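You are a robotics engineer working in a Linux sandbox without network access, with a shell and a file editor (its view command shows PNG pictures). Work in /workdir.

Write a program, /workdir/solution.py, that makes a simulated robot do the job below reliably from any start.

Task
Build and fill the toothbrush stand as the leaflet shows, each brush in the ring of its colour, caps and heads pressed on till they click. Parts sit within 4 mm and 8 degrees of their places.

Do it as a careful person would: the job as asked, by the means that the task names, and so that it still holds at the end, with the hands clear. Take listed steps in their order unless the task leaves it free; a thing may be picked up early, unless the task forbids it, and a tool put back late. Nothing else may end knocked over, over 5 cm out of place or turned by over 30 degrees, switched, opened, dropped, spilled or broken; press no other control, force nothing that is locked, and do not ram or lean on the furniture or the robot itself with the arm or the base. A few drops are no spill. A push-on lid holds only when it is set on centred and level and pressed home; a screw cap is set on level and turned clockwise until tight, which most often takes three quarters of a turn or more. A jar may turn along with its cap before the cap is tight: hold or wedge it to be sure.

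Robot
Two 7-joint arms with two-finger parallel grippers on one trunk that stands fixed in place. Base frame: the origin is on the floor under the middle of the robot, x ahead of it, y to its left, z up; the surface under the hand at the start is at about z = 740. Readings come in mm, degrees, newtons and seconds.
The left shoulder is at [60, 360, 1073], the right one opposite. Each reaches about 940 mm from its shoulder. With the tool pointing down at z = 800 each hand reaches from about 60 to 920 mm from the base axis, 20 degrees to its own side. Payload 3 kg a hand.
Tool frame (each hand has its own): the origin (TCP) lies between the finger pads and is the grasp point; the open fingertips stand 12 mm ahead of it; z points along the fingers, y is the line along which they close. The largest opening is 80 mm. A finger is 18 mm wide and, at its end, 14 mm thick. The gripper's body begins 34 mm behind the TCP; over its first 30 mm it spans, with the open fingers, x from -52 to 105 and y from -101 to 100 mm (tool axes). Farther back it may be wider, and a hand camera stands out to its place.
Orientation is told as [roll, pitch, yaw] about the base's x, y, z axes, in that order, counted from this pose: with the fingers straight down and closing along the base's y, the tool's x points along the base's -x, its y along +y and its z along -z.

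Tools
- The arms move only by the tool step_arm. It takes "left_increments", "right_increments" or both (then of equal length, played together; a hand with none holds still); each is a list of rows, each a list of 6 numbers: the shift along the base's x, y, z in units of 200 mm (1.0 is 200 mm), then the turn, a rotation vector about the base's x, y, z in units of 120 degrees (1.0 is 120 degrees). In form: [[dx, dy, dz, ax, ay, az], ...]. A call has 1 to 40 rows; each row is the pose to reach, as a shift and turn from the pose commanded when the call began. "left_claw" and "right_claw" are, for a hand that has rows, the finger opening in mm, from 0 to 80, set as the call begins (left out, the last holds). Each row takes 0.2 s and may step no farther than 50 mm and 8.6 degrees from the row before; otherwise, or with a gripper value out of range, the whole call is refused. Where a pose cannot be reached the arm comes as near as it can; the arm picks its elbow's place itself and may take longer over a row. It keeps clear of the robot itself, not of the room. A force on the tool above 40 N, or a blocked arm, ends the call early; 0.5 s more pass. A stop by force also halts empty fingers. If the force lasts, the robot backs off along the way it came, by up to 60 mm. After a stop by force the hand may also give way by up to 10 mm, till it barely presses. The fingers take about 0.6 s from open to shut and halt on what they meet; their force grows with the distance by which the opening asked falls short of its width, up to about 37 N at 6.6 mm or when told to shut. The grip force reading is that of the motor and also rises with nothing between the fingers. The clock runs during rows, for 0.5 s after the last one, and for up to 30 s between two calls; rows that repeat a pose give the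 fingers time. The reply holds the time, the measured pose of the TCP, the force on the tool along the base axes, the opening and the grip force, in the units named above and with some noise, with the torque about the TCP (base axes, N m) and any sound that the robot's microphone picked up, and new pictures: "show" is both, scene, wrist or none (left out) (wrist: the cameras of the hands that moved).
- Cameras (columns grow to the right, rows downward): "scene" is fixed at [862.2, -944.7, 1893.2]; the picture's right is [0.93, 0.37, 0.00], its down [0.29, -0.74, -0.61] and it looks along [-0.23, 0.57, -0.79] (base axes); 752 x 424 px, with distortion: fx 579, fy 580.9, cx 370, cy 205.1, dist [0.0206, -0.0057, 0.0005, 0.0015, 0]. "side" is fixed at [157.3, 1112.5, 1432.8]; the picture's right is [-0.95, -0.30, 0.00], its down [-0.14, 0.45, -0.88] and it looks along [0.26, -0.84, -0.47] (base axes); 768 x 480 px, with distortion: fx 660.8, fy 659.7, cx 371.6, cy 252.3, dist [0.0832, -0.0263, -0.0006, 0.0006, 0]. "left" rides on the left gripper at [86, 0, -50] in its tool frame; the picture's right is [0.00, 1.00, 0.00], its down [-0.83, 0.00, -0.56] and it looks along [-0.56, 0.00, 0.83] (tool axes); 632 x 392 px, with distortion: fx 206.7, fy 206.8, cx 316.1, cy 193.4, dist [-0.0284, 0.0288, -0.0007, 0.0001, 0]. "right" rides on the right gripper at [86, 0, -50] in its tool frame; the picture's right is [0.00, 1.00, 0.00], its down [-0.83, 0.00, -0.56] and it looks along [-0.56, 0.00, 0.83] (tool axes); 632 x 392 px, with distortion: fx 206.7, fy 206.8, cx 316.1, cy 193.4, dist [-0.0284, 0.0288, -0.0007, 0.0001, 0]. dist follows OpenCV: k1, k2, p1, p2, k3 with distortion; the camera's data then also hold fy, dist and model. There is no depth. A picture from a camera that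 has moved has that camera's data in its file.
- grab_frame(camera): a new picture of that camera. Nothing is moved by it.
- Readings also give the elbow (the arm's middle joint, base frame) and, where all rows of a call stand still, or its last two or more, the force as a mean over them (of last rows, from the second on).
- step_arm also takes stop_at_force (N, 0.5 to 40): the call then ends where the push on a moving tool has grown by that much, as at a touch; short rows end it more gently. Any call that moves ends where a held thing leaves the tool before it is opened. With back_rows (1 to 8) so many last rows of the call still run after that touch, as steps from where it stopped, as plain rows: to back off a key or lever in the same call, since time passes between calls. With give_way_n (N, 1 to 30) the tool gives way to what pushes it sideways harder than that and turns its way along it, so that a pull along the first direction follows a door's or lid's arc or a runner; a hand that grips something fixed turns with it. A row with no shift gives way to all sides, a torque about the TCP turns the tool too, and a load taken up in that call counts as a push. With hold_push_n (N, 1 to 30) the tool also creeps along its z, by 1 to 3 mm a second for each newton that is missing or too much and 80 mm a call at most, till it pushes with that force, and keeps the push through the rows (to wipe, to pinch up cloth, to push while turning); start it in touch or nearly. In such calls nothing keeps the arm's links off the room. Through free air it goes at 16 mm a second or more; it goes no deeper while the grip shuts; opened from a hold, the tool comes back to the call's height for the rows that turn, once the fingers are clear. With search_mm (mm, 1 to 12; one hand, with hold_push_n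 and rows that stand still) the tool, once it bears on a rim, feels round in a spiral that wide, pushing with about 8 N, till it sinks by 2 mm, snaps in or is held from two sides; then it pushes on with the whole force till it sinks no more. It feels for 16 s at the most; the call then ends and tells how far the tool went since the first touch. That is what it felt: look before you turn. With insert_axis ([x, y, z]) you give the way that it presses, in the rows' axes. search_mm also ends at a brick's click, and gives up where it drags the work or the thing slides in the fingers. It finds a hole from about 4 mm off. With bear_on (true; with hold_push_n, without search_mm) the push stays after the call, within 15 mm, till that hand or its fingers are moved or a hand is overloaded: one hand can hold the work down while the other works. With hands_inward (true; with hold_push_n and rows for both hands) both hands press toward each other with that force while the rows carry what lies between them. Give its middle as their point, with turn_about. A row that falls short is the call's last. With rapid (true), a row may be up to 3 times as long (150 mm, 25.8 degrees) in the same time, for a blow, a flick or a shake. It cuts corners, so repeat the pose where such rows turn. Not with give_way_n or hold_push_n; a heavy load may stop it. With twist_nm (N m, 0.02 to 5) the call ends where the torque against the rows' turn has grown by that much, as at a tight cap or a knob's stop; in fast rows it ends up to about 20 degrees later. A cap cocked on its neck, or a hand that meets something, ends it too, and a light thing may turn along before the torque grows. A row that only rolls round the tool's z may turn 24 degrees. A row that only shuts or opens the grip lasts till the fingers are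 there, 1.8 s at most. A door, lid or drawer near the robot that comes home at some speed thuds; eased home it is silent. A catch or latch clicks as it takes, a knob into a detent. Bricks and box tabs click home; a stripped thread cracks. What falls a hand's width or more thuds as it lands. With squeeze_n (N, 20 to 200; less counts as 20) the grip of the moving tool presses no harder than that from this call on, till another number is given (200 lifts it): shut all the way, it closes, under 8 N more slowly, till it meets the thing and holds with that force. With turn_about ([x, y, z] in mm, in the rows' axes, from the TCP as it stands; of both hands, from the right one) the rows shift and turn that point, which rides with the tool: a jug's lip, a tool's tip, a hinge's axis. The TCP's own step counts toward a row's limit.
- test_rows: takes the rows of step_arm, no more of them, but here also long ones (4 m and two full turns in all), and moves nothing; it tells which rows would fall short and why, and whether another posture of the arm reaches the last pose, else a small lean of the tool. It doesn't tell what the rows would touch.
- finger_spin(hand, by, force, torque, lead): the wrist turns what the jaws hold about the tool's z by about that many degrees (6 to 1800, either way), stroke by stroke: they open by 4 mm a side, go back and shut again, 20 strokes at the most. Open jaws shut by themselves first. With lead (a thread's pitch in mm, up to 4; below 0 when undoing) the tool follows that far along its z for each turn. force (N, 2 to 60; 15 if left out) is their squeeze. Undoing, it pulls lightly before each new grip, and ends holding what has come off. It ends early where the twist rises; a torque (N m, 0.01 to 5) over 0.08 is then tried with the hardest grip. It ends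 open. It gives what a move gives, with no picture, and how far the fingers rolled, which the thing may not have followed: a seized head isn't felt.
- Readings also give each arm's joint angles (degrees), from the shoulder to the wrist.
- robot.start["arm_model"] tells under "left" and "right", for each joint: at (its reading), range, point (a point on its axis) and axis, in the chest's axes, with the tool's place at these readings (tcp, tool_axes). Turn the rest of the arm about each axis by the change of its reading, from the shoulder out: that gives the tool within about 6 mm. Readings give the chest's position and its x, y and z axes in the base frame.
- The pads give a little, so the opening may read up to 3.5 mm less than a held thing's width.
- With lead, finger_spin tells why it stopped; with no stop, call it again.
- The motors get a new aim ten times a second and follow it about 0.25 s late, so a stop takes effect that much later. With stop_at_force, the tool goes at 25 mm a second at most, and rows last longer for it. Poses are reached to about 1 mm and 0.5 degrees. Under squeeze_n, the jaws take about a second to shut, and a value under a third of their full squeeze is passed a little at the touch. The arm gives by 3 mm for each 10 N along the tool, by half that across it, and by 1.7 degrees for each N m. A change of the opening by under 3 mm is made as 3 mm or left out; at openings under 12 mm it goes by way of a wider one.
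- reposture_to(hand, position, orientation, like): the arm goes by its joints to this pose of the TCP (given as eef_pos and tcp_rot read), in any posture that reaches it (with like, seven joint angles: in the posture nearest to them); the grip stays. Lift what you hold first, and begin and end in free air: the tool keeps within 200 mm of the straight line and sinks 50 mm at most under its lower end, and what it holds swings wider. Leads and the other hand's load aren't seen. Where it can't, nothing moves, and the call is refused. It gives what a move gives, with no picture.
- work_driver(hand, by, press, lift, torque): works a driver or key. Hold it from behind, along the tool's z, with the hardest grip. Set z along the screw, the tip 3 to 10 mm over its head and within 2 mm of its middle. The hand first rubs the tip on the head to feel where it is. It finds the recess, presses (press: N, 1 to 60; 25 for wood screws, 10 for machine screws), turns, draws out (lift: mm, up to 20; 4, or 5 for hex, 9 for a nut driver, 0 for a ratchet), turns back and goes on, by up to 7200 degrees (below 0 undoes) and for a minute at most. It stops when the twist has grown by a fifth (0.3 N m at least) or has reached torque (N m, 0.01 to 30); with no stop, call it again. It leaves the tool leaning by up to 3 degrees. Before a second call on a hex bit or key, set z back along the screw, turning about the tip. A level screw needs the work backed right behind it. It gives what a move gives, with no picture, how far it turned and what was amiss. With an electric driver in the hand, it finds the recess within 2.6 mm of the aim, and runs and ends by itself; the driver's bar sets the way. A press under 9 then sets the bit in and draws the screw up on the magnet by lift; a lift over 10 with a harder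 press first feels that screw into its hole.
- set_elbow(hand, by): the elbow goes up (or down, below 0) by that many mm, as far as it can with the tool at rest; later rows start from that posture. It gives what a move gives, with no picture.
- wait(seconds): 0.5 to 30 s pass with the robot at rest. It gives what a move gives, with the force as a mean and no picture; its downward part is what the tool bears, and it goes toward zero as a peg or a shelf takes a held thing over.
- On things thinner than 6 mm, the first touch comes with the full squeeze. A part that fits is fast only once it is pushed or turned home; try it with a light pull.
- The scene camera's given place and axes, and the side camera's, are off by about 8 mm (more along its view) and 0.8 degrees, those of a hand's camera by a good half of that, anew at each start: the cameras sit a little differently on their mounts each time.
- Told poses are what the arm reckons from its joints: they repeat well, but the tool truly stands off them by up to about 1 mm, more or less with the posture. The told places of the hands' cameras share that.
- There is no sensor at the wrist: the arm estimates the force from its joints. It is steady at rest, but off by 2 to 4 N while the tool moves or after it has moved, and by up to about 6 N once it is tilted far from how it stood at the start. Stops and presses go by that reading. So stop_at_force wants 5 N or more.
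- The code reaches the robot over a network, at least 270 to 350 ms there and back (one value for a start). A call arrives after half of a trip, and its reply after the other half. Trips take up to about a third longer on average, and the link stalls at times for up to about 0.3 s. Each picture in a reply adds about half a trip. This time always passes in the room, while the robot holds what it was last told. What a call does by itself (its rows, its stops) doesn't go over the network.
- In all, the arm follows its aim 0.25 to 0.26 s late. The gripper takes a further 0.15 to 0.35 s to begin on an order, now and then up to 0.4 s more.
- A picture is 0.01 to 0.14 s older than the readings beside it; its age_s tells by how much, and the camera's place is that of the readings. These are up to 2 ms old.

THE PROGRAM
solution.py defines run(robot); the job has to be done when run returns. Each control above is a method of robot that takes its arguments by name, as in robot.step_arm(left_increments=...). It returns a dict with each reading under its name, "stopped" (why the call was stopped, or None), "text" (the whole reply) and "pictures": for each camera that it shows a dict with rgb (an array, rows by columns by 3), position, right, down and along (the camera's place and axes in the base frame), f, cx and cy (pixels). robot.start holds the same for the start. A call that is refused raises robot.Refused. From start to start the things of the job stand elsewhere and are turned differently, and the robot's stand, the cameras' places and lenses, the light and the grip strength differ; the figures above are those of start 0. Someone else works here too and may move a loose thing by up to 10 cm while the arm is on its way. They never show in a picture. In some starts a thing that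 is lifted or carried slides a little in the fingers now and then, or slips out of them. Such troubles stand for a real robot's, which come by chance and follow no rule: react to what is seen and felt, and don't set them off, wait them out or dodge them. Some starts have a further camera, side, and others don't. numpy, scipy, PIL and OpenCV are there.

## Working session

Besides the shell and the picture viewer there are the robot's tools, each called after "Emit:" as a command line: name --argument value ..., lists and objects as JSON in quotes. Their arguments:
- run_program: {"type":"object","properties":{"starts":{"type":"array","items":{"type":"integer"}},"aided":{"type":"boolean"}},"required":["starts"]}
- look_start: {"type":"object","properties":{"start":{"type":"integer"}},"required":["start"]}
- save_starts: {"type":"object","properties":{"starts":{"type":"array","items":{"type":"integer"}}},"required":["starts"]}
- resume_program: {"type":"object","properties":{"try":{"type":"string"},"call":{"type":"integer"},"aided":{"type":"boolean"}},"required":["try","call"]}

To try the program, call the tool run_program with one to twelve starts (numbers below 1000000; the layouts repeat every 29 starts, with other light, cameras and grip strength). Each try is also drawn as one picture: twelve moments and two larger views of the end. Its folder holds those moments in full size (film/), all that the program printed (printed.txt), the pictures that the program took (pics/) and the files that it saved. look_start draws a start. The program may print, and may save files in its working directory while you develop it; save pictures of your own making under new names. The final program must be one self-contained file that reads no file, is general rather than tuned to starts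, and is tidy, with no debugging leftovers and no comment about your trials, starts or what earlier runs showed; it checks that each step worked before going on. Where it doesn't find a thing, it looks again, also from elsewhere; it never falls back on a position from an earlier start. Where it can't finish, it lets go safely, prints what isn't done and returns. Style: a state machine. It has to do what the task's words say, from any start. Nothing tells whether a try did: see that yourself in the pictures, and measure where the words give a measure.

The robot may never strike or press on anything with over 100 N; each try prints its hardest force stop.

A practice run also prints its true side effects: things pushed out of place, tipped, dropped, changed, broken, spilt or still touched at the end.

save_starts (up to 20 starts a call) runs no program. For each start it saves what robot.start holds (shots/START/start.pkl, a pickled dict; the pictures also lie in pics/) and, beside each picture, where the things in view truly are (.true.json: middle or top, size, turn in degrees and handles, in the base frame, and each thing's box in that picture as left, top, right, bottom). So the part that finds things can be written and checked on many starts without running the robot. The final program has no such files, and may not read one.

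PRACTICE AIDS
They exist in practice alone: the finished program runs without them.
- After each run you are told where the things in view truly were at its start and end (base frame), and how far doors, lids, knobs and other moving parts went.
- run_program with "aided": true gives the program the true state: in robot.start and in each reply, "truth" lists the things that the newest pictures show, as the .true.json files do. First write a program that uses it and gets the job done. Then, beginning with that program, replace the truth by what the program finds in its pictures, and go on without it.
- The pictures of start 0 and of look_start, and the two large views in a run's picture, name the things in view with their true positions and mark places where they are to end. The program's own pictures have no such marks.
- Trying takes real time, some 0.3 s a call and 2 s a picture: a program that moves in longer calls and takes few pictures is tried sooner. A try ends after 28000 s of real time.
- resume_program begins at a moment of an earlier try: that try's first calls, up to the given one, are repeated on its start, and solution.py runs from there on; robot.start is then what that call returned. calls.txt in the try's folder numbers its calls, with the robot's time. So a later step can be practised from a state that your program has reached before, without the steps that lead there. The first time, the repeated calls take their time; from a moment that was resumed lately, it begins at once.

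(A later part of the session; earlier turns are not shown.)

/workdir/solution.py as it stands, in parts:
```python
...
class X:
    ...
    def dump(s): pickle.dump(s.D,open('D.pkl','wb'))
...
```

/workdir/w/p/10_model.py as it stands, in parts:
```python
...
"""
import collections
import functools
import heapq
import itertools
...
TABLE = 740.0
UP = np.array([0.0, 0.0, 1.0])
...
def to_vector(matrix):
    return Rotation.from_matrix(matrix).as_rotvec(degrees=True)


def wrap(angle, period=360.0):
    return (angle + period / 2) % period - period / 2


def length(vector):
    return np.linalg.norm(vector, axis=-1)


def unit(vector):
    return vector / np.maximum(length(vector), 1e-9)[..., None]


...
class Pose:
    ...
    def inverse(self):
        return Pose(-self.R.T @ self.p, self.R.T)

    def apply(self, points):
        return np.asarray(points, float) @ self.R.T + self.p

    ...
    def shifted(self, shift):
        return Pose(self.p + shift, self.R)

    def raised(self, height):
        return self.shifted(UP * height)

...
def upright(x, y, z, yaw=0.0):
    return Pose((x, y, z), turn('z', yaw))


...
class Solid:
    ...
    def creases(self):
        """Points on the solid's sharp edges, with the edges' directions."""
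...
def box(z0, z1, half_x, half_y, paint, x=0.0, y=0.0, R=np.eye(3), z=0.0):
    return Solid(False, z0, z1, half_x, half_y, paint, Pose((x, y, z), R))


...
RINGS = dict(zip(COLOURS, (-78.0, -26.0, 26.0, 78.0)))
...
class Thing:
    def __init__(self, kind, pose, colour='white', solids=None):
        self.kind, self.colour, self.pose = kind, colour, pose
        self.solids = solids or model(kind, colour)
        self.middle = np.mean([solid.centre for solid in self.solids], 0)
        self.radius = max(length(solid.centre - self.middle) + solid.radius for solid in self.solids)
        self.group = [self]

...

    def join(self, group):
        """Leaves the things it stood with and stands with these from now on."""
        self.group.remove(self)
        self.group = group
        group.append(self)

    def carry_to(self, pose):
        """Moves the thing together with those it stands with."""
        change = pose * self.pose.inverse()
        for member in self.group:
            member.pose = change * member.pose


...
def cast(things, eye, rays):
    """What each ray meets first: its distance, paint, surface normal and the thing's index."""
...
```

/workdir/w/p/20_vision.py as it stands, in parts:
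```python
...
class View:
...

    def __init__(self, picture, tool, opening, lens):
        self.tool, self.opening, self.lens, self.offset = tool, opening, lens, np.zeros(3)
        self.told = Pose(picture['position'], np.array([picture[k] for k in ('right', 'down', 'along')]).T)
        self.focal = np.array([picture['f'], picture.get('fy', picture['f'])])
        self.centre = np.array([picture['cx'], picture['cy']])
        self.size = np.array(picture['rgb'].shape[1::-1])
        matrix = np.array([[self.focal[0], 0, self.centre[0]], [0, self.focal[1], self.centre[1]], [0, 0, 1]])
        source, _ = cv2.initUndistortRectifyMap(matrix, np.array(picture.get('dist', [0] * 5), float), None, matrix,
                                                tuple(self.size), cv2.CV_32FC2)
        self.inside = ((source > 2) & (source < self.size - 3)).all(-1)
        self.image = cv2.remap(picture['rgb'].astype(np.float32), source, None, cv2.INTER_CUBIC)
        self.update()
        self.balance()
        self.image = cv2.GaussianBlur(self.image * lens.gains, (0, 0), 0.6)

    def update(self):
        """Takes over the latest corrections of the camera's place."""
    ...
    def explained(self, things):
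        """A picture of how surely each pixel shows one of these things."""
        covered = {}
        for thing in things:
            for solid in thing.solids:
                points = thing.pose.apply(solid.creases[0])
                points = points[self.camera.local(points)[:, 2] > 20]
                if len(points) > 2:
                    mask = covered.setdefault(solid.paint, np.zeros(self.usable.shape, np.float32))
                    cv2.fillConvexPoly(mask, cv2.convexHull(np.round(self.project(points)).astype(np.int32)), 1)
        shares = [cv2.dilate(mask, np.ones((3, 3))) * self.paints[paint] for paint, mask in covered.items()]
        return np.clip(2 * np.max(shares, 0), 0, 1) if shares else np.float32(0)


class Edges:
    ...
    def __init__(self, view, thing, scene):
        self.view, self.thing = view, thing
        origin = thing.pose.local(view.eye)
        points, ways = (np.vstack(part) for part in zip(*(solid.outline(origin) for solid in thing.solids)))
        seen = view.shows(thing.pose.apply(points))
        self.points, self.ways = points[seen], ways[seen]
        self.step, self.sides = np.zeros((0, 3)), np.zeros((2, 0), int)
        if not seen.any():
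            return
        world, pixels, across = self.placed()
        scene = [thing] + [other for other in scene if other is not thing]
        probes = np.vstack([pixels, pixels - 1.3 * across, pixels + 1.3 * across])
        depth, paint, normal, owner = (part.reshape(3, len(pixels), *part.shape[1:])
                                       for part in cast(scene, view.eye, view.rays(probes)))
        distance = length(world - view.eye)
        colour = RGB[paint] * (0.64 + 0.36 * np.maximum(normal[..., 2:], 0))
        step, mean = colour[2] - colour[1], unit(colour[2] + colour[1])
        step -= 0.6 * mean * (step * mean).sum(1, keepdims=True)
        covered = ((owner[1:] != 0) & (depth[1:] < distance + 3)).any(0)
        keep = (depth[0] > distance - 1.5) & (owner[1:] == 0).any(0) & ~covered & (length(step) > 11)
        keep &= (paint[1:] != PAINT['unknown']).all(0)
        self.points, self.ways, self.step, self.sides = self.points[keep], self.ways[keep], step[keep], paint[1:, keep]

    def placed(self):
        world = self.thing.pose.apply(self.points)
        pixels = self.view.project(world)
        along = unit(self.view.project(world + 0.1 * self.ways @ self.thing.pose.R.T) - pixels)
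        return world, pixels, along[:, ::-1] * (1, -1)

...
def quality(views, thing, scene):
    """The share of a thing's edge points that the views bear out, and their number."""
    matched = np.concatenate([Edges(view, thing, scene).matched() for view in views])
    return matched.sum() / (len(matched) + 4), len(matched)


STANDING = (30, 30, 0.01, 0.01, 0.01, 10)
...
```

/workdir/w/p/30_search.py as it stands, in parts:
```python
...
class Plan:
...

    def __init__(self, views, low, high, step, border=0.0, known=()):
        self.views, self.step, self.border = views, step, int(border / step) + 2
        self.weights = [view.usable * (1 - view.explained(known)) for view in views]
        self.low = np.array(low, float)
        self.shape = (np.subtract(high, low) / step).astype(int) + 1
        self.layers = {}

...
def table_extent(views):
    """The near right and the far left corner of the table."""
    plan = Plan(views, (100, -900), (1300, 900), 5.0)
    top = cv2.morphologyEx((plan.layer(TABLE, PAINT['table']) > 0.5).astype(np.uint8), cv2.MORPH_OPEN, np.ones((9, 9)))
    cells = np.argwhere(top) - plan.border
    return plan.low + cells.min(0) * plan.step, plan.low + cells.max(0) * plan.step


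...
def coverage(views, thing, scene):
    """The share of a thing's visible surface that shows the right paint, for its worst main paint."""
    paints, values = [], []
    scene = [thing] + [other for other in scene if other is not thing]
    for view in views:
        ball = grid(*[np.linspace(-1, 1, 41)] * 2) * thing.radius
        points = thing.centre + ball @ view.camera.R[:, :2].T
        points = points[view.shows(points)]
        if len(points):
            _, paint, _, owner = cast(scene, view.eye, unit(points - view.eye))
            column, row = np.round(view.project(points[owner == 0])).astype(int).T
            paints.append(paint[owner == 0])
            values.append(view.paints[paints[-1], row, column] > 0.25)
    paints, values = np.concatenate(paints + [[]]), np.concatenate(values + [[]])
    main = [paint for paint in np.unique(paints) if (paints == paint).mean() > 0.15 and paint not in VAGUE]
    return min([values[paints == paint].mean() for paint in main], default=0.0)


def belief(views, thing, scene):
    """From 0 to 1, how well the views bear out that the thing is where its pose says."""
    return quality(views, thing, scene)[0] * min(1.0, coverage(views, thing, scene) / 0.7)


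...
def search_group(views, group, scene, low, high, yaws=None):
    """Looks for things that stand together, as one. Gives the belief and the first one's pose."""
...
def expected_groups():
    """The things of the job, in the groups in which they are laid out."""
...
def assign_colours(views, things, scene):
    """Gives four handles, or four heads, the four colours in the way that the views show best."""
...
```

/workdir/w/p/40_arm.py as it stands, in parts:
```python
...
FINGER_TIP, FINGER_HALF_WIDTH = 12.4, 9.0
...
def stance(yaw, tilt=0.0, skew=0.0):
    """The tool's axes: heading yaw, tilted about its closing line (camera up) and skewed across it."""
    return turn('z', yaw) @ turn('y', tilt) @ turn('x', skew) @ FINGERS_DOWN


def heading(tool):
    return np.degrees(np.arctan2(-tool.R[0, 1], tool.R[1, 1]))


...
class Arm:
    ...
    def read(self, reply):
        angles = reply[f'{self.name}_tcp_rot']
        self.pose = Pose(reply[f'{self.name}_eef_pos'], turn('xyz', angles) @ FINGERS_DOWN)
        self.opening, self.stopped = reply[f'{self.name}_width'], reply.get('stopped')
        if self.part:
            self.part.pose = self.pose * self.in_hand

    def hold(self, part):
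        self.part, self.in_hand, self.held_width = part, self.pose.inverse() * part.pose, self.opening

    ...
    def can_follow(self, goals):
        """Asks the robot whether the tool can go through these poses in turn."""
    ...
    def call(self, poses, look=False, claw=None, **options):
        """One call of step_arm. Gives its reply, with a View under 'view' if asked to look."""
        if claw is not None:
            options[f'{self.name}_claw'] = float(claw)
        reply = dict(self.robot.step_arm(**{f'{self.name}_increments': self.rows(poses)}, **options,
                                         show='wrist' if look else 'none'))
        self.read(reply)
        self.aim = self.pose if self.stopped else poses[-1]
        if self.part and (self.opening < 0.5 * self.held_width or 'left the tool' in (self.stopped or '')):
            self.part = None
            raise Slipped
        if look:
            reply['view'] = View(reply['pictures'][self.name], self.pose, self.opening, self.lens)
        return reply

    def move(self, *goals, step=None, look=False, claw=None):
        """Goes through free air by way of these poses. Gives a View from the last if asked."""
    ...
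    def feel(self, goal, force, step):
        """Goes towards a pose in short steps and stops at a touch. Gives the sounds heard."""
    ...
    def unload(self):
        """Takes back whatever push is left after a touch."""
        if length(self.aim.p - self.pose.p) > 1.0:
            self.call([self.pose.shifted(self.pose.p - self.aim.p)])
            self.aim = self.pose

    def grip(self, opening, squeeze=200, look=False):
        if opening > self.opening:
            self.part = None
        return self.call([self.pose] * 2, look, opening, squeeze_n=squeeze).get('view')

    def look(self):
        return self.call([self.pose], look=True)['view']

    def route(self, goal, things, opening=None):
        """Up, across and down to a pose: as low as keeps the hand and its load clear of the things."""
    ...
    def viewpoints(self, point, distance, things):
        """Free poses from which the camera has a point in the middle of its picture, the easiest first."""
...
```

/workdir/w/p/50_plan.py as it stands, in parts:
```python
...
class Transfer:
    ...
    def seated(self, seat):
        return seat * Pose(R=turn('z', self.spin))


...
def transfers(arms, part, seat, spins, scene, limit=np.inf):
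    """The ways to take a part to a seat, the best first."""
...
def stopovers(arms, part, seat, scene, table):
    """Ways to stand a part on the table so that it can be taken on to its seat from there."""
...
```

View /workdir/w/a.png

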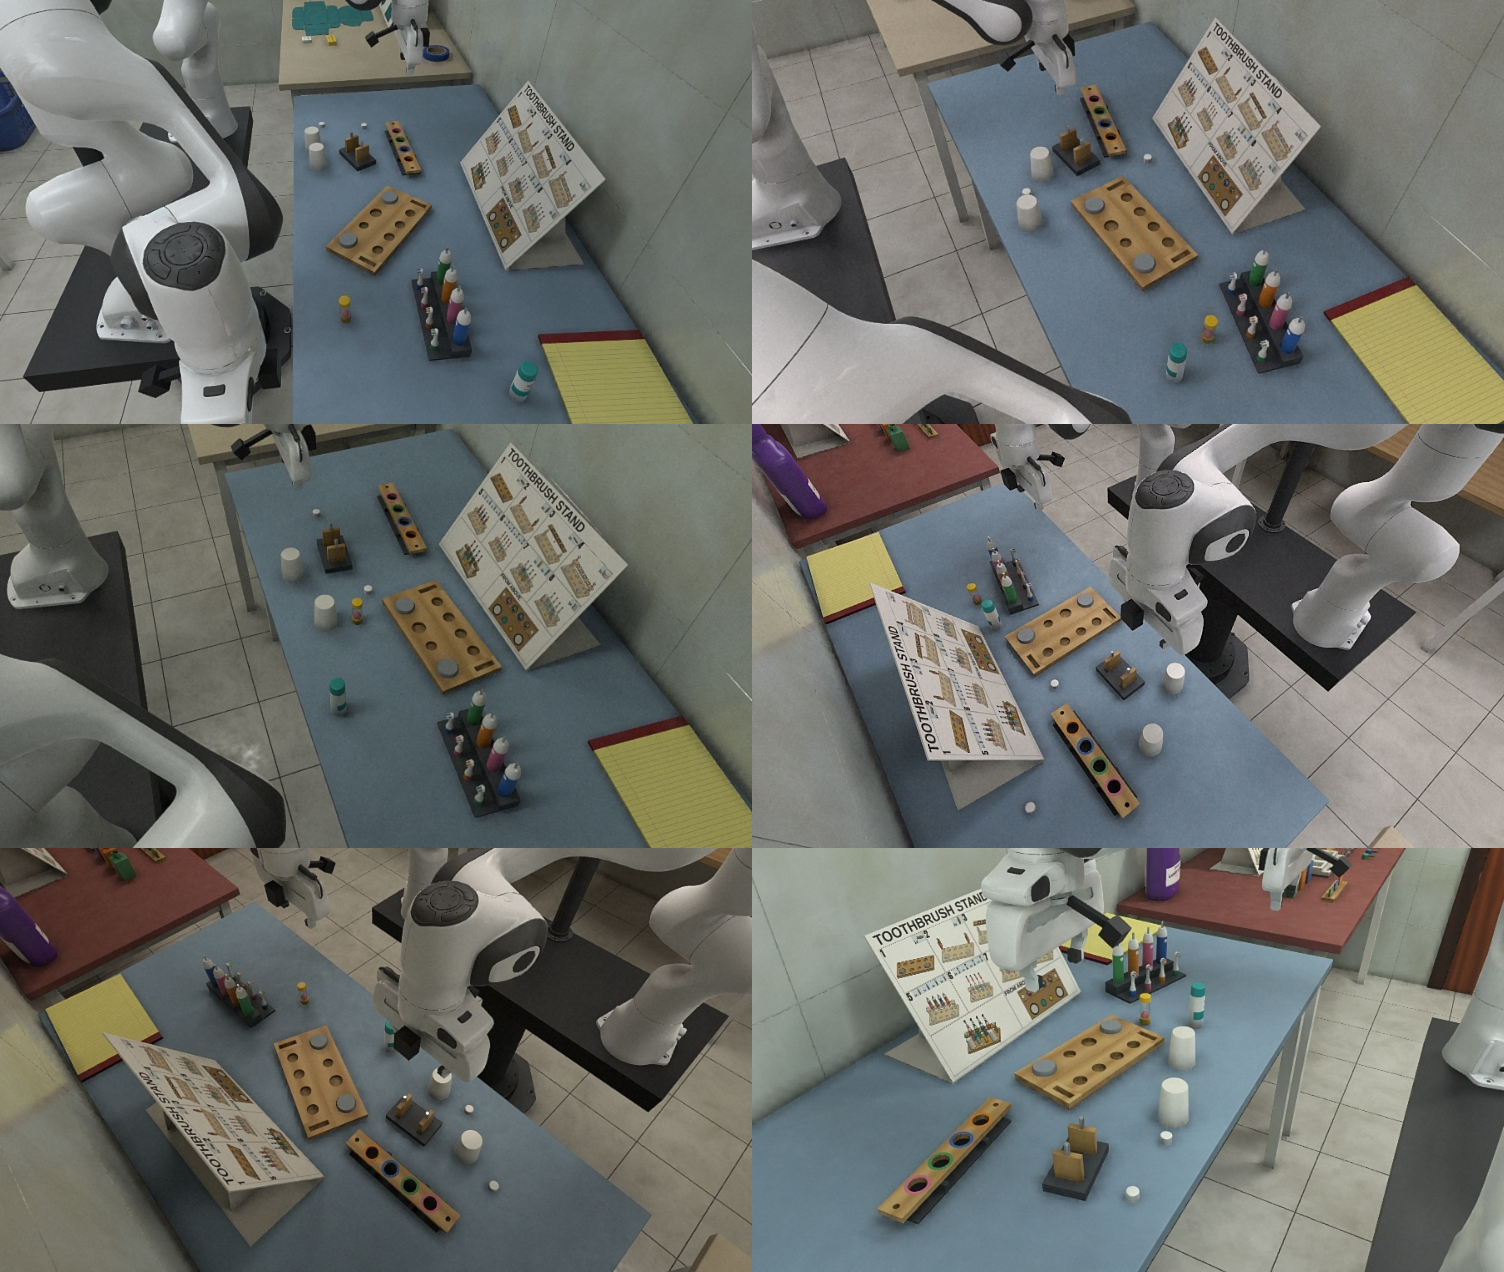

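```bash
cd /workdir/w; python3 - <<'E'
import re
def sub(f,a,b,n=1):
    s=open(f).read(); assert s.count(a)>=1,(f,a); open(f,'w').write(s.replace(a,b) if n==0 else s.replace(a,b,n))
sub('p/10_model.py','import collections\n','import collections\nimport copy\n')
sub('p/10_model.py',"        self.kind, self.colour, self.pose = kind, colour, pose\n","        self.kind, self.colour, self.pose, self.height = kind, colour, pose, pose.p[2]\n")
sub('p/10_model.py','''    def join(self, group):''','''    def level(self):
        """Stands the thing upright at the height of what bears it."""
        self.pose = upright(*self.pose.p[:2], self.height, self.pose.yaw)

    def join(self, group):''')
sub('p/20_vision.py','''    def __init__(self, picture, tool, opening, lens):
        self.tool, self.opening, self.lens, self.offset = tool, opening, lens, np.zeros(3)
''','''    def __init__(self, picture, tool, opening, lens, load=None):
        self.tool, self.opening, self.lens, self.offset = tool, opening, lens, np.zeros(3)
        self.load = [copy.copy(load)] if load else []
''')
sub('p/20_vision.py',"scene = [thing] + [other for other in scene if other is not thing]","scene = [thing] + [other for other in scene + view.load if other is not thing]")
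sub('p/20_vision.py',"        for thing in things:\n            for solid in thing.solids:\n                points = thing.pose.apply(solid.creases[0])","        for thing in things + self.load:\n            for solid in thing.solids:\n                points = thing.pose.apply(solid.creases[0])")
sub('p/30_search.py',"border=0.0, known=()):","border=0.0, known=()):")
sub('p/30_search.py',"view.explained(known)","view.explained(list(known))")
sub('p/30_search.py','''    scene = [thing] + [other for other in scene if other is not thing]
    for view in views:
''','''    for view in views:
        things = [thing] + [other for other in scene + view.load if other is not thing]
''')
sub('p/30_search.py',"_, paint, _, owner = cast(scene, view.eye, unit(points - view.eye))\n            column","_, paint, _, owner = cast(things, view.eye, unit(points - view.eye))\n            column")
sub('p/40_arm.py',"self.pose, self.opening, self.lens)","self.pose, self.opening, self.lens, self.part)")
E
cat > p/60_job.py <<'E'


# ---------------------------------------------------------------------------------- job

Step = collections.namedtuple('Step', 'kind colour place')
# The leaflet's steps in their order, each with the place of the part's foot on the base.
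STEPS = ([Step('board', 'white', (x, 40, 8)) for x in (-122, 122)] + [Step('shelf', 'white', (0, 40, 66))]
         + [Step('cap', 'white', (x, 40, 76)) for x in (-122, 122)]
         + [Step(kind, colour, (x, 40, z)) for kind, z in (('handle', 8), ('head', 120)) for colour, x in RINGS.items()]
         + [Step('timer', 'white', (28, -36, 8)), Step('dispenser', 'white', (-28, -36, 8))]
         + [Step('cup', 'white', (x, -36, 18)) for x in (-96, 96)])
RESTS_ON = {'shelf': 'board', 'cap': 'board', 'handle': 'shelf', 'head': 'handle'}
# Rounds of places to look over the table from: x, y, heading and tilt for the left hand.
OUTLOOKS = (((470, 480, 0, 20), (560, 340, 60, 15), (620, 330, 0, 5), (560, 220, -70, 15), (400, 130, 0, 20)),
            ((420, 560, -40, 15), (660, 480, -30, 0), (640, 100, 20, 0), (380, 60, 50, 20)))
OUTLOOK_HEIGHT = 1090
SURE = 0.55
CLOSE_UP = (3, 3, 0.7, 0.05, 0.05, 1)
MOST_TRIES = 7


class GiveUp(Exception):
    """The present step cannot be done."""


class Job:
    """The state machine: each state is a method that gives the next state."""

    def __init__(self, robot):
        self.robot = robot
        self.arms = [Arm(robot, name) for name in ('left', 'right')]
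        self.unseen = expected_groups()
        self.base = self.unseen[0][0]
        self.scene, self.walls, self.table = [], [], None
        self.todo, self.placed = list(STEPS), {}
        self.views, self.rounds, self.tries, self.inspections = [], 0, 0, 0
        self.arm, self.step, self.way, self.part, self.sought = self.arms[0], None, None, None, None
        self.failed_ways, self.misses, self.heard = [], 0, ''

    def run(self):
        state = self.survey
        while state:
            try:
                state = state()
            except Slipped:
                state = self.slipped
            except (Blocked, self.robot.Refused):
                state = self.back_off
            except GiveUp:
                state = self.skip

    # ------------------------------------------------------------------ helpers

    @property
    def obstacles(self):
        return self.scene + self.walls

    @property
    def handling(self):
        return HANDLING[self.part.kind]

    def count_try(self):
        self.tries += 1
        if self.tries > MOST_TRIES:
            raise GiveUp

    def go(self, goal, look=False, claw=None):
        return self.arm.move(*self.arm.route(goal, self.obstacles, claw), look=look, claw=claw)

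    def use(self, arm):
        if arm is not self.arm:
            self.go(self.arm.home)
            self.arm = arm

    def look_round(self, point, distance, count):
        """Views of a point from headings well apart."""
        views = []
        for _ in range(count):
            tools = [tool for tool in self.arm.viewpoints(point, distance, self.obstacles)
                     if all(abs(wrap(heading(tool) - heading(view.tool))) > 55 for view in views)]
            for tool in tools[:4]:
                if self.arm.can_follow(self.arm.route(tool, self.obstacles, 80)):
                    views.append(self.go(tool, look=True, claw=80))
                    break
        return views

    def calibrate(self, things):
        adjust(self.views, dict.fromkeys(things, STANDING), things, (7, 5, 4, 3, 2, 1.5), calibrate=True)

    def track(self, views, thing, freedom=CLOSE_UP):
        """Refits a thing that should be near its known pose, and tells whether it is."""
        start = thing.pose
        adjust(views, {thing: freedom}, self.scene)
        found = belief(views, thing, self.scene) > 0.4
        if not found:
            thing.pose = start
        return found

    def guides(self):
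        """The placed parts that the present part goes on to."""
        kind, _, (x, _, _) = self.step
        return [part for step, part in self.placed.items() if step.kind == RESTS_ON.get(kind)
                and ('shelf' in (kind, step.kind) or step.place[0] == x)]

    def seat(self):
        """The pose in which the present step's part is to end."""
        seat, guides = self.base.pose * Pose(self.step.place), self.guides()
        if not guides:
            return seat
        if self.step.kind == 'handle':
            points = guides[0].pose.apply([(self.step.place[0], 0, 10)])
        else:
            points = np.array([guide.pose.apply((0, 0, guide.solids[-1 if guide.kind == 'board' else -2].z1))
                               for guide in guides])
        yaw = seat.yaw
        if len(points) == 2:
            yaw += wrap(np.degrees(np.arctan2(*(points[1] - points[0])[1::-1])) - yaw, 180)
        rise = np.mean([guide.pose.p[2] - guide.height for guide in guides])
        return upright(*points.mean(0)[:2], TABLE + self.step.place[2] + rise, yaw)

    def target(self):
        return self.way.seated(self.way.spot or self.seat())

    @property
    def entry(self):
        return 0 if self.way.spot else self.handling.entry

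    def tool_for(self, height):
        """The tool's pose that has the held part at this height over its target."""
        return self.target().raised(height) * self.arm.in_hand.inverse()

    def height(self):
        return self.part.pose.p[2] - self.target().p[2]

    def headroom(self, tool):
        """How far the tool has to rise for the fingers to be over the part."""
        return self.part.points[:, 2].max() - tool.p[2] + FINGER_TIP + 2

    # ------------------------------------------------------------------- states

    def survey(self):
        """Looks over the whole table with both hands."""
        for arm in self.arms:
            arm.move(arm.pose.raised(max(0, OUTLOOK_HEIGHT - arm.pose.p[2])), claw=80)
        self.arms[1].move(self.arms[1].home)
        for arm in self.arms:
            for x, y, yaw, tilt in OUTLOOKS[self.rounds % len(OUTLOOKS)]:
                tool = Pose((x, arm.side * y, OUTLOOK_HEIGHT), stance(arm.side * yaw, tilt))
                self.views.append(arm.move(tool, look=True))
            arm.move(arm.home)
        self.rounds += 1
        return self.identify

    def identify(self):
        """Finds the things in the survey's views: first large ones, which calibrate the cameras."""
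        low, high = self.table = table_extent(self.views)
        self.walls = [Thing('wall', upright(high[0] + 60, 0, TABLE), solids=[box(0, 700, 50, 900, 'grey')])]
        if self.base not in self.scene:
            for group in self.unseen[:3]:
                group[0].carry_to(search_group(self.views, group, self.scene, low + 20, high - 20)[1])
            self.calibrate(sum(self.unseen[:3], []) + self.scene)
        for group in list(self.unseen):
            share, pose = search_group(self.views, group, self.scene, low + 20, high - 20)
            if share > SURE:
                group[0].carry_to(pose)
                self.unseen.remove(group)
                self.scene += group
                for kind in ('handle', 'head') if group[0].kind == 'rack' else ():
                    assign_colours(self.views, [thing for thing in group if thing.kind == kind], self.scene)
        if self.unseen and self.rounds < len(OUTLOOKS):
            return self.survey
        return self.refine if self.base in self.scene else self.finish

    def refine(self):
        """Calibrates both cameras on near views of the base."""
        for arm in self.arms[::-1]:
            self.use(arm)
            self.views += self.look_round(self.base.pose.p, 230, 4)
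        self.calibrate([thing for thing in self.scene if thing.kind != 'leaflet'])
        return self.next_step

    def next_step(self):
        if not self.todo:
            return self.inspect
        self.step, self.tries, self.failed_ways = self.todo.pop(0), 0, []
        return self.plan

    def plan(self):
        """Picks the part, the arm and the grip for the present step."""
        self.count_try()
        for thing in self.base.group:
            thing.level()
        parts = [thing for thing in self.scene if (thing.kind, thing.colour) == self.step[:2]
                 and thing not in self.placed.values()]
        seat, spins = self.seat(), HANDLING[self.step.kind].symmetry
        direct = heapq.merge(*(transfers(self.arms, part, seat, spins, self.obstacles, 40) for part in parts),
                             key=lambda way: way.cost)
        ways = list(itertools.islice(direct, 20))
        if not ways or ways[0].cost > 10:
            ways += [way for part in parts for way in stopovers(self.arms, part, seat, self.obstacles, self.table)]
        for way in sorted(ways, key=lambda way: way.cost):
            pick, place = way.part.pose * way.grasp, way.seated(way.spot or seat) * way.grasp
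            if any(arm is way.arm and abs(wrap(yaw - heading(pick))) < 20 for arm, yaw in self.failed_ways):
                continue
            self.use(way.arm)
            over = [tool.raised(max(pick.p[2], place.p[2]) + 100 - tool.p[2]) for tool in (pick, place)]
            if self.arm.can_follow(self.arm.route(over[0], self.obstacles) + [pick] + over + [place]):
                self.way, self.part = way, way.part
                return self.approach
        raise GiveUp

    def approach(self):
        """Comes down over the part, measuring it on the way."""
        part, self.views = self.part, []
        for gap in (60, 10):
            tool = part.pose * self.way.grasp
            goal = tool.raised(self.headroom(tool) + gap)
            self.views.append(self.arm.move(goal, look=True) if self.views else self.go(goal, True, self.way.opening))
            if not self.track(self.views[-1:], part):
                self.sought = part
                return self.find
        adjust(self.views, {part: CLOSE_UP}, self.scene, (2, 1.5))
        return self.grasp

    def grasp(self):
        """Lowers the fingers round the part, shuts them and measures how it sits between them."""
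        arm, part, over = self.arm, self.part, self.arm.pose
        tool = part.pose * self.way.grasp
        arm.move(Pose((*tool.p[:2], over.p[2] - 6), tool.R))
        arm.feel(tool, 10, 3.5)
        if not arm.stopped:
            self.views.append(arm.look())
            if self.track(self.views[-1:], part):
                adjust(self.views, {part: CLOSE_UP}, self.scene, (2, 1.5))
                view = arm.grip(0, self.handling.squeeze, look=True)
                if abs(arm.opening - self.way.width) < 4:
                    adjust([view], {part: (0.1, 2, 0.03, 0.3, 0.05, 1)}, self.scene, frame=arm.pose)
                    self.scene.remove(part)
                    part.join([])
                    arm.hold(part)
                    self.misses, self.heard = 0, ''
                    return self.carry
                arm.grip(self.way.opening)
        arm.move(over.raised(40))
        self.sought = part
        return self.find

    def carry(self):
        self.views = [self.go(self.tool_for(self.entry + 40), look=True)]
        return self.align

    def measure(self):
        """Refits the held part in the last view, and what it goes on to in all."""
        view = self.views[-1]
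        load = view.load[0]
        adjust([view], {load: (0.05, 0.05, 5, 0.05, 8, 0.05)}, self.scene, (8, 5, 3, 2, 1.5), frame=view.tool)
        in_hand = view.tool.inverse() * load.pose
        if length(in_hand.apply(load.skeleton) - self.arm.in_hand.apply(load.skeleton)).max() > 1.2:
            self.arm.in_hand = in_hand
            self.part.pose = self.arm.pose * in_hand
        if self.way.spot:
            return
        start = self.base.pose
        if quality(self.views, self.base, self.scene)[1] > 40 and self.track(self.views, self.base):
            pose, self.base.pose = self.base.pose, start
            self.base.carry_to(pose)
        for guide in self.guides():
            if quality(self.views, guide, self.scene)[1] > 20:
                self.track(self.views, guide, (1, 1, 0.3, 0.5, 0.5, 0.5))

    def align(self):
        """Brings the part right over its counterpart."""
        self.measure()
        self.views.append(self.arm.move(self.tool_for(self.entry + 7), look=True))
        self.measure()
        return self.insert

    def insert(self):
        """Lowers the part till it bears on something."""
        arm = self.arm
        arm.move(self.tool_for(self.entry + 2.5))
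        for _ in range(4):
            error = self.target().raised(self.entry + 2.5).p - self.part.pose.p
            if length(error[:2]) < 0.25:
                break
            arm.call([arm.pose.shifted(error)] * 2)
        self.heard += arm.feel(arm.pose.raised(-self.height() - 7), 8, 1.2 if self.entry < 30 else 2.0)
        if self.handling.clicks and not self.way.spot and self.height() < self.entry - 2.5:
            return self.press
        return self.release if self.height() < 2.5 else self.missed

    def missed(self):
        """The part stands on a rim: measures again, or else feels for the way in."""
        arm = self.arm
        self.misses += 1
        if self.misses > 4:
            raise GiveUp
        if self.misses == 3:
            reply = arm.call([arm.pose] * 3, hold_push_n=10, search_mm=4, insert_axis=[0, 0, -1])
            self.heard += str(reply.get('heard') or '')
            if self.height() < self.entry - 2:
                self.heard += arm.feel(arm.pose.raised(-self.height() - 7), 8, 1.2)
                if self.handling.clicks:
                    return self.press
                if self.height() < 2.5:
                    return self.release
        self.views = [arm.move(arm.pose.raised(self.entry + 25 - self.height()), look=True)]
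        return self.align

    def press(self):
        """Presses a cap or a head on till it clicks."""
        for force in (26, 33):
            if 'snap' not in self.heard:
                self.heard += self.arm.feel(self.arm.pose.raised(-self.height() - 14), force, 1.0)
        return self.release if 'snap' in self.heard or self.height() < 0.5 else self.missed

    def release(self):
        arm, part = self.arm, self.part
        arm.unload()
        target = self.target()
        arm.grip(self.way.opening)
        part.pose, part.height = target, TABLE + (0 if self.way.spot else self.step.place[2])
        self.scene.append(part)
        return self.verify

    def verify(self):
        """Draws the hand off the part and checks where the part has stayed."""
        arm, part, target = self.arm, self.part, self.part.pose
        over = arm.pose.raised(self.headroom(arm.pose))
        self.views = [arm.move(over.raised(gap), look=True, step=15) for gap in (8, 50)]
        self.sought = part
        if not self.track(self.views, part, (3, 3, 3, 2, 2, 2)):
            return self.find
        if self.way.spot:
            part.level()
            return self.plan
        error = target.inverse() * part.pose
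        if length(error.p) > 3.2 or length(to_vector(error.R)) > 7:
            return self.plan
        part.join(self.base.group)
        self.placed[self.step] = part
        return self.next_step

    def find(self):
        """Looks for a part that is not where it was thought to be."""
        part = self.sought
        self.count_try()
        self.views = self.look_round(part.pose.p * (1, 1, 0) + TABLE * UP, 300, 3)
        group = part.group
        if len(group) == 1:
            part.height = TABLE
            part.level()
        middle = group[0].pose.p[:2]
        low, high = np.maximum(middle - 150, self.table[0]), np.minimum(middle + 150, self.table[1])
        share, pose = search_group(self.views, group, self.scene, low, high)
        if share < SURE:
            self.scene.remove(part)
            raise GiveUp
        group[0].carry_to(pose)
        return self.plan

    def slipped(self):
        """The part has fallen out of the fingers."""
        self.arm.move(self.arm.pose.raised(40), claw=80)
        self.scene.append(self.part)
        self.sought = self.part
        return self.find

    def back_off(self):
        """The arm was held up: it rises and tries again."""
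        arm = self.arm
        try:
            arm.move(arm.pose.raised(40))
        except (Blocked, self.robot.Refused):
            pass
        if self.step is None:
            return self.finish
        self.count_try()
        if arm.part:
            return self.carry
        self.failed_ways.append((arm, heading(arm.pose)))
        return self.plan

    def skip(self):
        """Gives up the present step, and with it those that need it."""
        return self.finish

    def inspect(self):
        return self.finish

    def finish(self):
        """Takes both hands away and tells what is not done."""
        try:
            self.go(self.arm.home)
        except (Blocked, self.robot.Refused):
            print('A hand could not be taken back to its place.')
        for step in STEPS:
            if step not in self.placed:
                print(f'Not done: the {step.colour} {step.kind} at x = {step.place[0]:.0f} on the base.')


def run(robot):
    Job(robot).run()
E
cat > tail.py <<'E'


# ======================= development wrapper
import pickle as _pk, time as _tm, traceback as _tb
np.set_printoptions(suppress=True, linewidth=200, precision=1)
_LOG = []; _G = dict(n=0, t=0, job=None, truth=[], views=[])
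def _log(*a):
    with open('log.txt', 'a') as f: print(*a, file=f)
def _ps(P): return f'{P.p} y{P.yaw:.1f} l{P.lean:.1f}'
def _snap(j):
    return [(t.kind, t.colour, t.pose.p.copy(), t.pose.R.copy()) for t in j.scene]
_call = Arm.call
def _c(self, poses, look=False, claw=None, **o):
    goal = poses[-1]
    try: r = _call(self, poses, look, claw, **o)
    except Slipped:
        _log('   SLIPPED', self.pose.p, self.opening, self.stopped); raise
    _log(f"   #{_G['n']} t{r['t']:.0f} {self.name[0]} n{len(poses)} {self.pose.p} h{heading(self.pose):.0f}/{180-self.pose.lean:.0f} e{self.pose.p-goal.p} {length(to_vector(self.pose.R@goal.R.T)):.1f} F{r[self.name+'_wrist_force']} w{self.opening}",
         o or '', r.get('heard') or '', (self.stopped or '')[:70], 'LOOK' if look else '')
    if look:
        v = r['view']; v.n = _G['n']; v.rec = dict(n=_G['n'], hand=self.name, pic={k: x for k, x in r['pictures'][self.name].items() if k != 'rgb'}, p=self.pose.p, R=self.pose.R, w=self.opening, state=_G.get('state'), truth=r.get('truth'),
            mount=self.lens.mount.copy(), hue=self.lens.hue, scene=_snap(_G['job']), q=r[self.name + '_joint angles'], load=[(t.kind, t.colour, t.pose.p.copy(), t.pose.R.copy()) for t in v.load])
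        _G['views'].append(v.rec)
    return r
Arm.call = _c
_cf = Arm.can_follow
def _cf2(self, goals):
    r = _cf(self, goals)
    if not r: _log('   cannot follow', self.name, goals[-1].p, round(heading(goals[-1])), _G['last'].get('text', '')[:300].replace('\n', ' | '))
    return r
Arm.can_follow = _cf2
_adjust = adjust
def adjust(views, freedoms, scene, *a, **k):
    old = {t: t.pose for t in freedoms}
    _adjust(views, freedoms, scene, *a, **k)
    if k.get('calibrate'): _log('  calib', [(x.name, np.round(x.lens.mount, 2).tolist()) for x in _G['job'].arms])
    elif not _G.get('quiet'):
        for t in freedoms:
            q = quality(views, t, scene); ax = views[-1].tool.R
            _log(f'  fit {t} v{len(views)} d(tool){np.round((t.pose.p-old[t].p)@ax,2).tolist()} r{to_vector(t.pose.R@old[t].R.T)@ax} -> {_ps(t.pose)} q{q[0]:.2f}/{q[1]} c{coverage(views,t,scene):.2f}')
_search = search
def search(views, thing, *a, **k):
    _G['quiet'] = True; t0 = _tm.process_time()
    try: r = _search(views, thing, *a, **k)
    finally: _G['quiet'] = False
    _log(f'  search {thing} {r[0]:.2f} {_ps(r[1])} {_tm.process_time()-t0:.1f}s'); return r
_STATES = [n for n, f in vars(Job).items() if callable(f) and n not in ('run', '__init__') and f.__code__.co_firstlineno >= Job.survey.__code__.co_firstlineno and f.__code__.co_argcount == 1 and n not in ('measure',)]
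def _wrap(name, f):
    def g(self):
        _G['state'] = name
        extra = ''
        if name == 'approach': w = self.way; extra = f'{w.part} {w.arm.name} cost {w.cost:.1f} spin {w.spin} spot {w.spot and w.spot.p}'
        if name in ('press', 'release', 'missed'): extra = f'height {self.height():.1f} err {self.part.pose.p-self.target().p} heard {self.heard}'
        if name == 'insert': extra = f'target {_ps(self.target())}'
        _log(f"== {name} #{_G['n']} {self.step and (self.step.kind, self.step.colour, self.step.place[0])} {extra}")
        if name in ('missed', 'find', 'slipped', 'back_off', 'skip') or (name == 'plan' and self.tries): print(name, f"#{_G['n']}", self.step and self.step.kind, extra[:12], end='; ')
        if name in ('plan', 'find', 'slipped', 'inspect', 'carry'): _save(self, name)
        return f(self)
    g.__name__ = name
    return g
def _save(j, name):
    import io, os
    class P(_pk.Pickler):
        def persistent_id(s, o):
            if o is j.robot: return 'robot'
            if isinstance(o, View): return 'view'
            if isinstance(o, type) and o.__name__ in globals() and o.__module__ == Job.__module__: return 'class:' + o.__name__
    os.makedirs('states', exist_ok=True)
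    with open(f"states/{_G['n']:04d}_{name}.pkl", 'wb') as f: P(f).dump(vars(j))
def _load(path, robot):
    class U(_pk.Unpickler):
        def persistent_load(s, i): return robot if i == 'robot' else None if i == 'view' else globals()[i[6:]]
    return U(open(path, 'rb')).load()
for _n in _STATES: setattr(Job, _n, _wrap(_n, getattr(Job, _n)))
class _Robot:
    def __init__(s, r): s._r = r
    def __getattr__(s, k):
        f = getattr(s._r, k)
        if k in ('start', 'Refused'): return f
        def g(**kw):
            _G['n'] += 1
            try: _G['last'] = r = f(**kw)
            except s._r.Refused as e: _log('   REFUSED', k, e); raise
            return r
        return g
def run(robot):
    t0 = _tm.process_time(); robot = _Robot(robot)
    if RESUME:
        j = Job.__new__(Job); j.__dict__.update(_load(RESUME, robot)); j.views = []
        _G['n'] = int(RESUME.split('/')[-1][:4]); j.survey = getattr(j, RESUME.split('/')[-1][5:-4])
        for a in j.arms: a.read(robot.start)
    else: j = Job(robot)
    _G['job'] = j
    try: j.run()
    except Exception: _log(_tb.format_exc()); print(_tb.format_exc()[-600:])
    finally:
        _pk.dump(_G['views'], open('views.pkl', 'wb')); print(f"| placed {len(j.placed)} calls {_G['n']} cpu {_tm.process_time()-t0:.0f}")
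E
cat > build.py <<'E'
import glob,sys
s=''.join(open(f).read() for f in sorted(glob.glob('/workdir/w/p/*.py')))
if 'final' not in sys.argv:
    r=[a for a in sys.argv[1:] if a.endswith('.pkl')]
    s+=open('/workdir/w/tail.py').read()+f'\nRESUME = {r[0] if r else None!r}\n'
    for a in sys.argv[1:]:
        if a.endswith('.py'): s+=open(a).read()
compile(s,'solution.py','exec'); open('/workdir/solution.py','w').write(s); print(len(s.splitlines()),'lines')
E
python3 build.py; python3 -c "
import geo; r=geo.load(0); print(r['arm_model']['left'].keys(), r['arm_model']['left']['range'])"
```

```text
1558 lines
dict_keys(['at', 'range', 'point', 'axis', 'slides', 'tcp', 'tool_axes']) [[-164.0, 164.0], [-99.0, 99.0], [-164.0, 164.0], [6.0, 174.0], [-164.0, 164.0], [-33.0, 179.0], [-209.0, 119.0]]
```

Emit:
run_program --starts '[100]' --aided true

```text
start 100: the program ran to its end; ended at 705 s after 318 calls; force stops 0; side effects: none; picture: runs/009_start100/film.png
truly, at the start (base frame, mm): bamboo base middle [675.0, -23.0, 753.0], turned 178.0 degrees; side board middle [606.0, 294.0, 784.0], turned -114.0 degrees; rinsing cup middle [634.0, 508.0, 775.0], turned 4.0 degrees; side board middle [581.0, 239.0, 784.0], turned -114.0 degrees; rinsing cup middle [604.0, 409.0, 775.0], turned -96.0 degrees; brush shelf middle [780.0, 292.0, 762.0], turned -96.0 degrees; pink brush handle middle [736.0, -270.0, 810.0], turned -86.0 degrees; green brush handle middle [728.0, -170.0, 810.0], turned -86.0 degrees; blue brush handle middle [739.0, -320.0, 810.0], turned -86.0 degrees; orange brush handle middle [732.0, -220.0, 810.0], turned -86.0 degrees; toothpaste dispenser middle [462.0, -16.0, 789.0], turned 129.0 degrees; sand timer middle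 [543.0, -172.0, 774.0], turned 30.0 degrees; pin cap middle [472.0, 135.0, 747.0], turned -75.0 degrees; pin cap middle [606.0, 135.0, 747.0], turned -11.0 degrees; pink brush head middle [682.0, -224.0, 778.0], turned -86.0 degrees; green brush head middle [689.0, -323.0, 778.0], turned -86.0 degrees
truly, at the end (base frame, mm): bamboo base middle [675.0, -23.0, 753.0], turned 178.0 degrees; side board middle [552.0, -59.0, 787.0], turned 178.0 degrees; rinsing cup middle [634.0, 508.0, 775.0], turned 4.0 degrees; side board middle [796.0, -67.0, 787.0], turned 178.0 degrees; rinsing cup middle [604.0, 409.0, 775.0], turned -96.0 degrees; brush shelf middle [673.0, -63.0, 811.0], turned 178.0 degrees; pink brush handle middle [752.0, -65.0, 812.0], turned 179.0 degrees; green brush handle middle [699.0, -64.0, 812.0], turned 178.0 degrees; blue brush handle middle [647.0, -62.0, 812.0], turned 178.0 degrees; orange brush handle middle [595.0, -60.0, 812.0], turned 179.0 degrees; toothpaste dispenser middle [462.0, -16.0, 789.0], turned 129.0 degrees; sand timer middle [543.0, -172.0, 774.0], turned 30.0 degrees; pin cap middle [796.0, -67.0, 823.0], turned -77.0 degrees; pin cap middle [552.0, -59.0, 823.0], turned -5.0 degrees; pink brush head middle [682.0, -224.0, 778.0], turned -86.0 degrees; green brush head middle [689.0, -323.0, 778.0], turned -86.0 degrees
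find #45 board ; plan #52 board ; missed #67 board height 9.4 e; missed #75 board height 8.9 e; missed #83 board height 9.3 e; missed #150 cap height 9.5 e; missed #215 handle height 9.7 e; missed #223 handle height 9.2 e; missed #228 handle height 9.7 e; find #277 head ; plan #283 head ; find #291 head ; plan #297 head ; find #304 head ; plan #310 head ; find #317 head ; skip #317 head ; Not done: the pink head at x = -78 on the base.
Not done: the green head at x = -26 on the base.
Not done: the blue head at x = 26 on the base.
Not done: the orange head at x = 78 on the base.
Not done: the white timer at x = 28 on the base.
Not done: the white dispenser at x = -28 on the base.
Not done: the white cup at x = -96 on the base.
Not done: the white cup at x = 96 on the base.
| placed 9 calls 318 cpu 45
```

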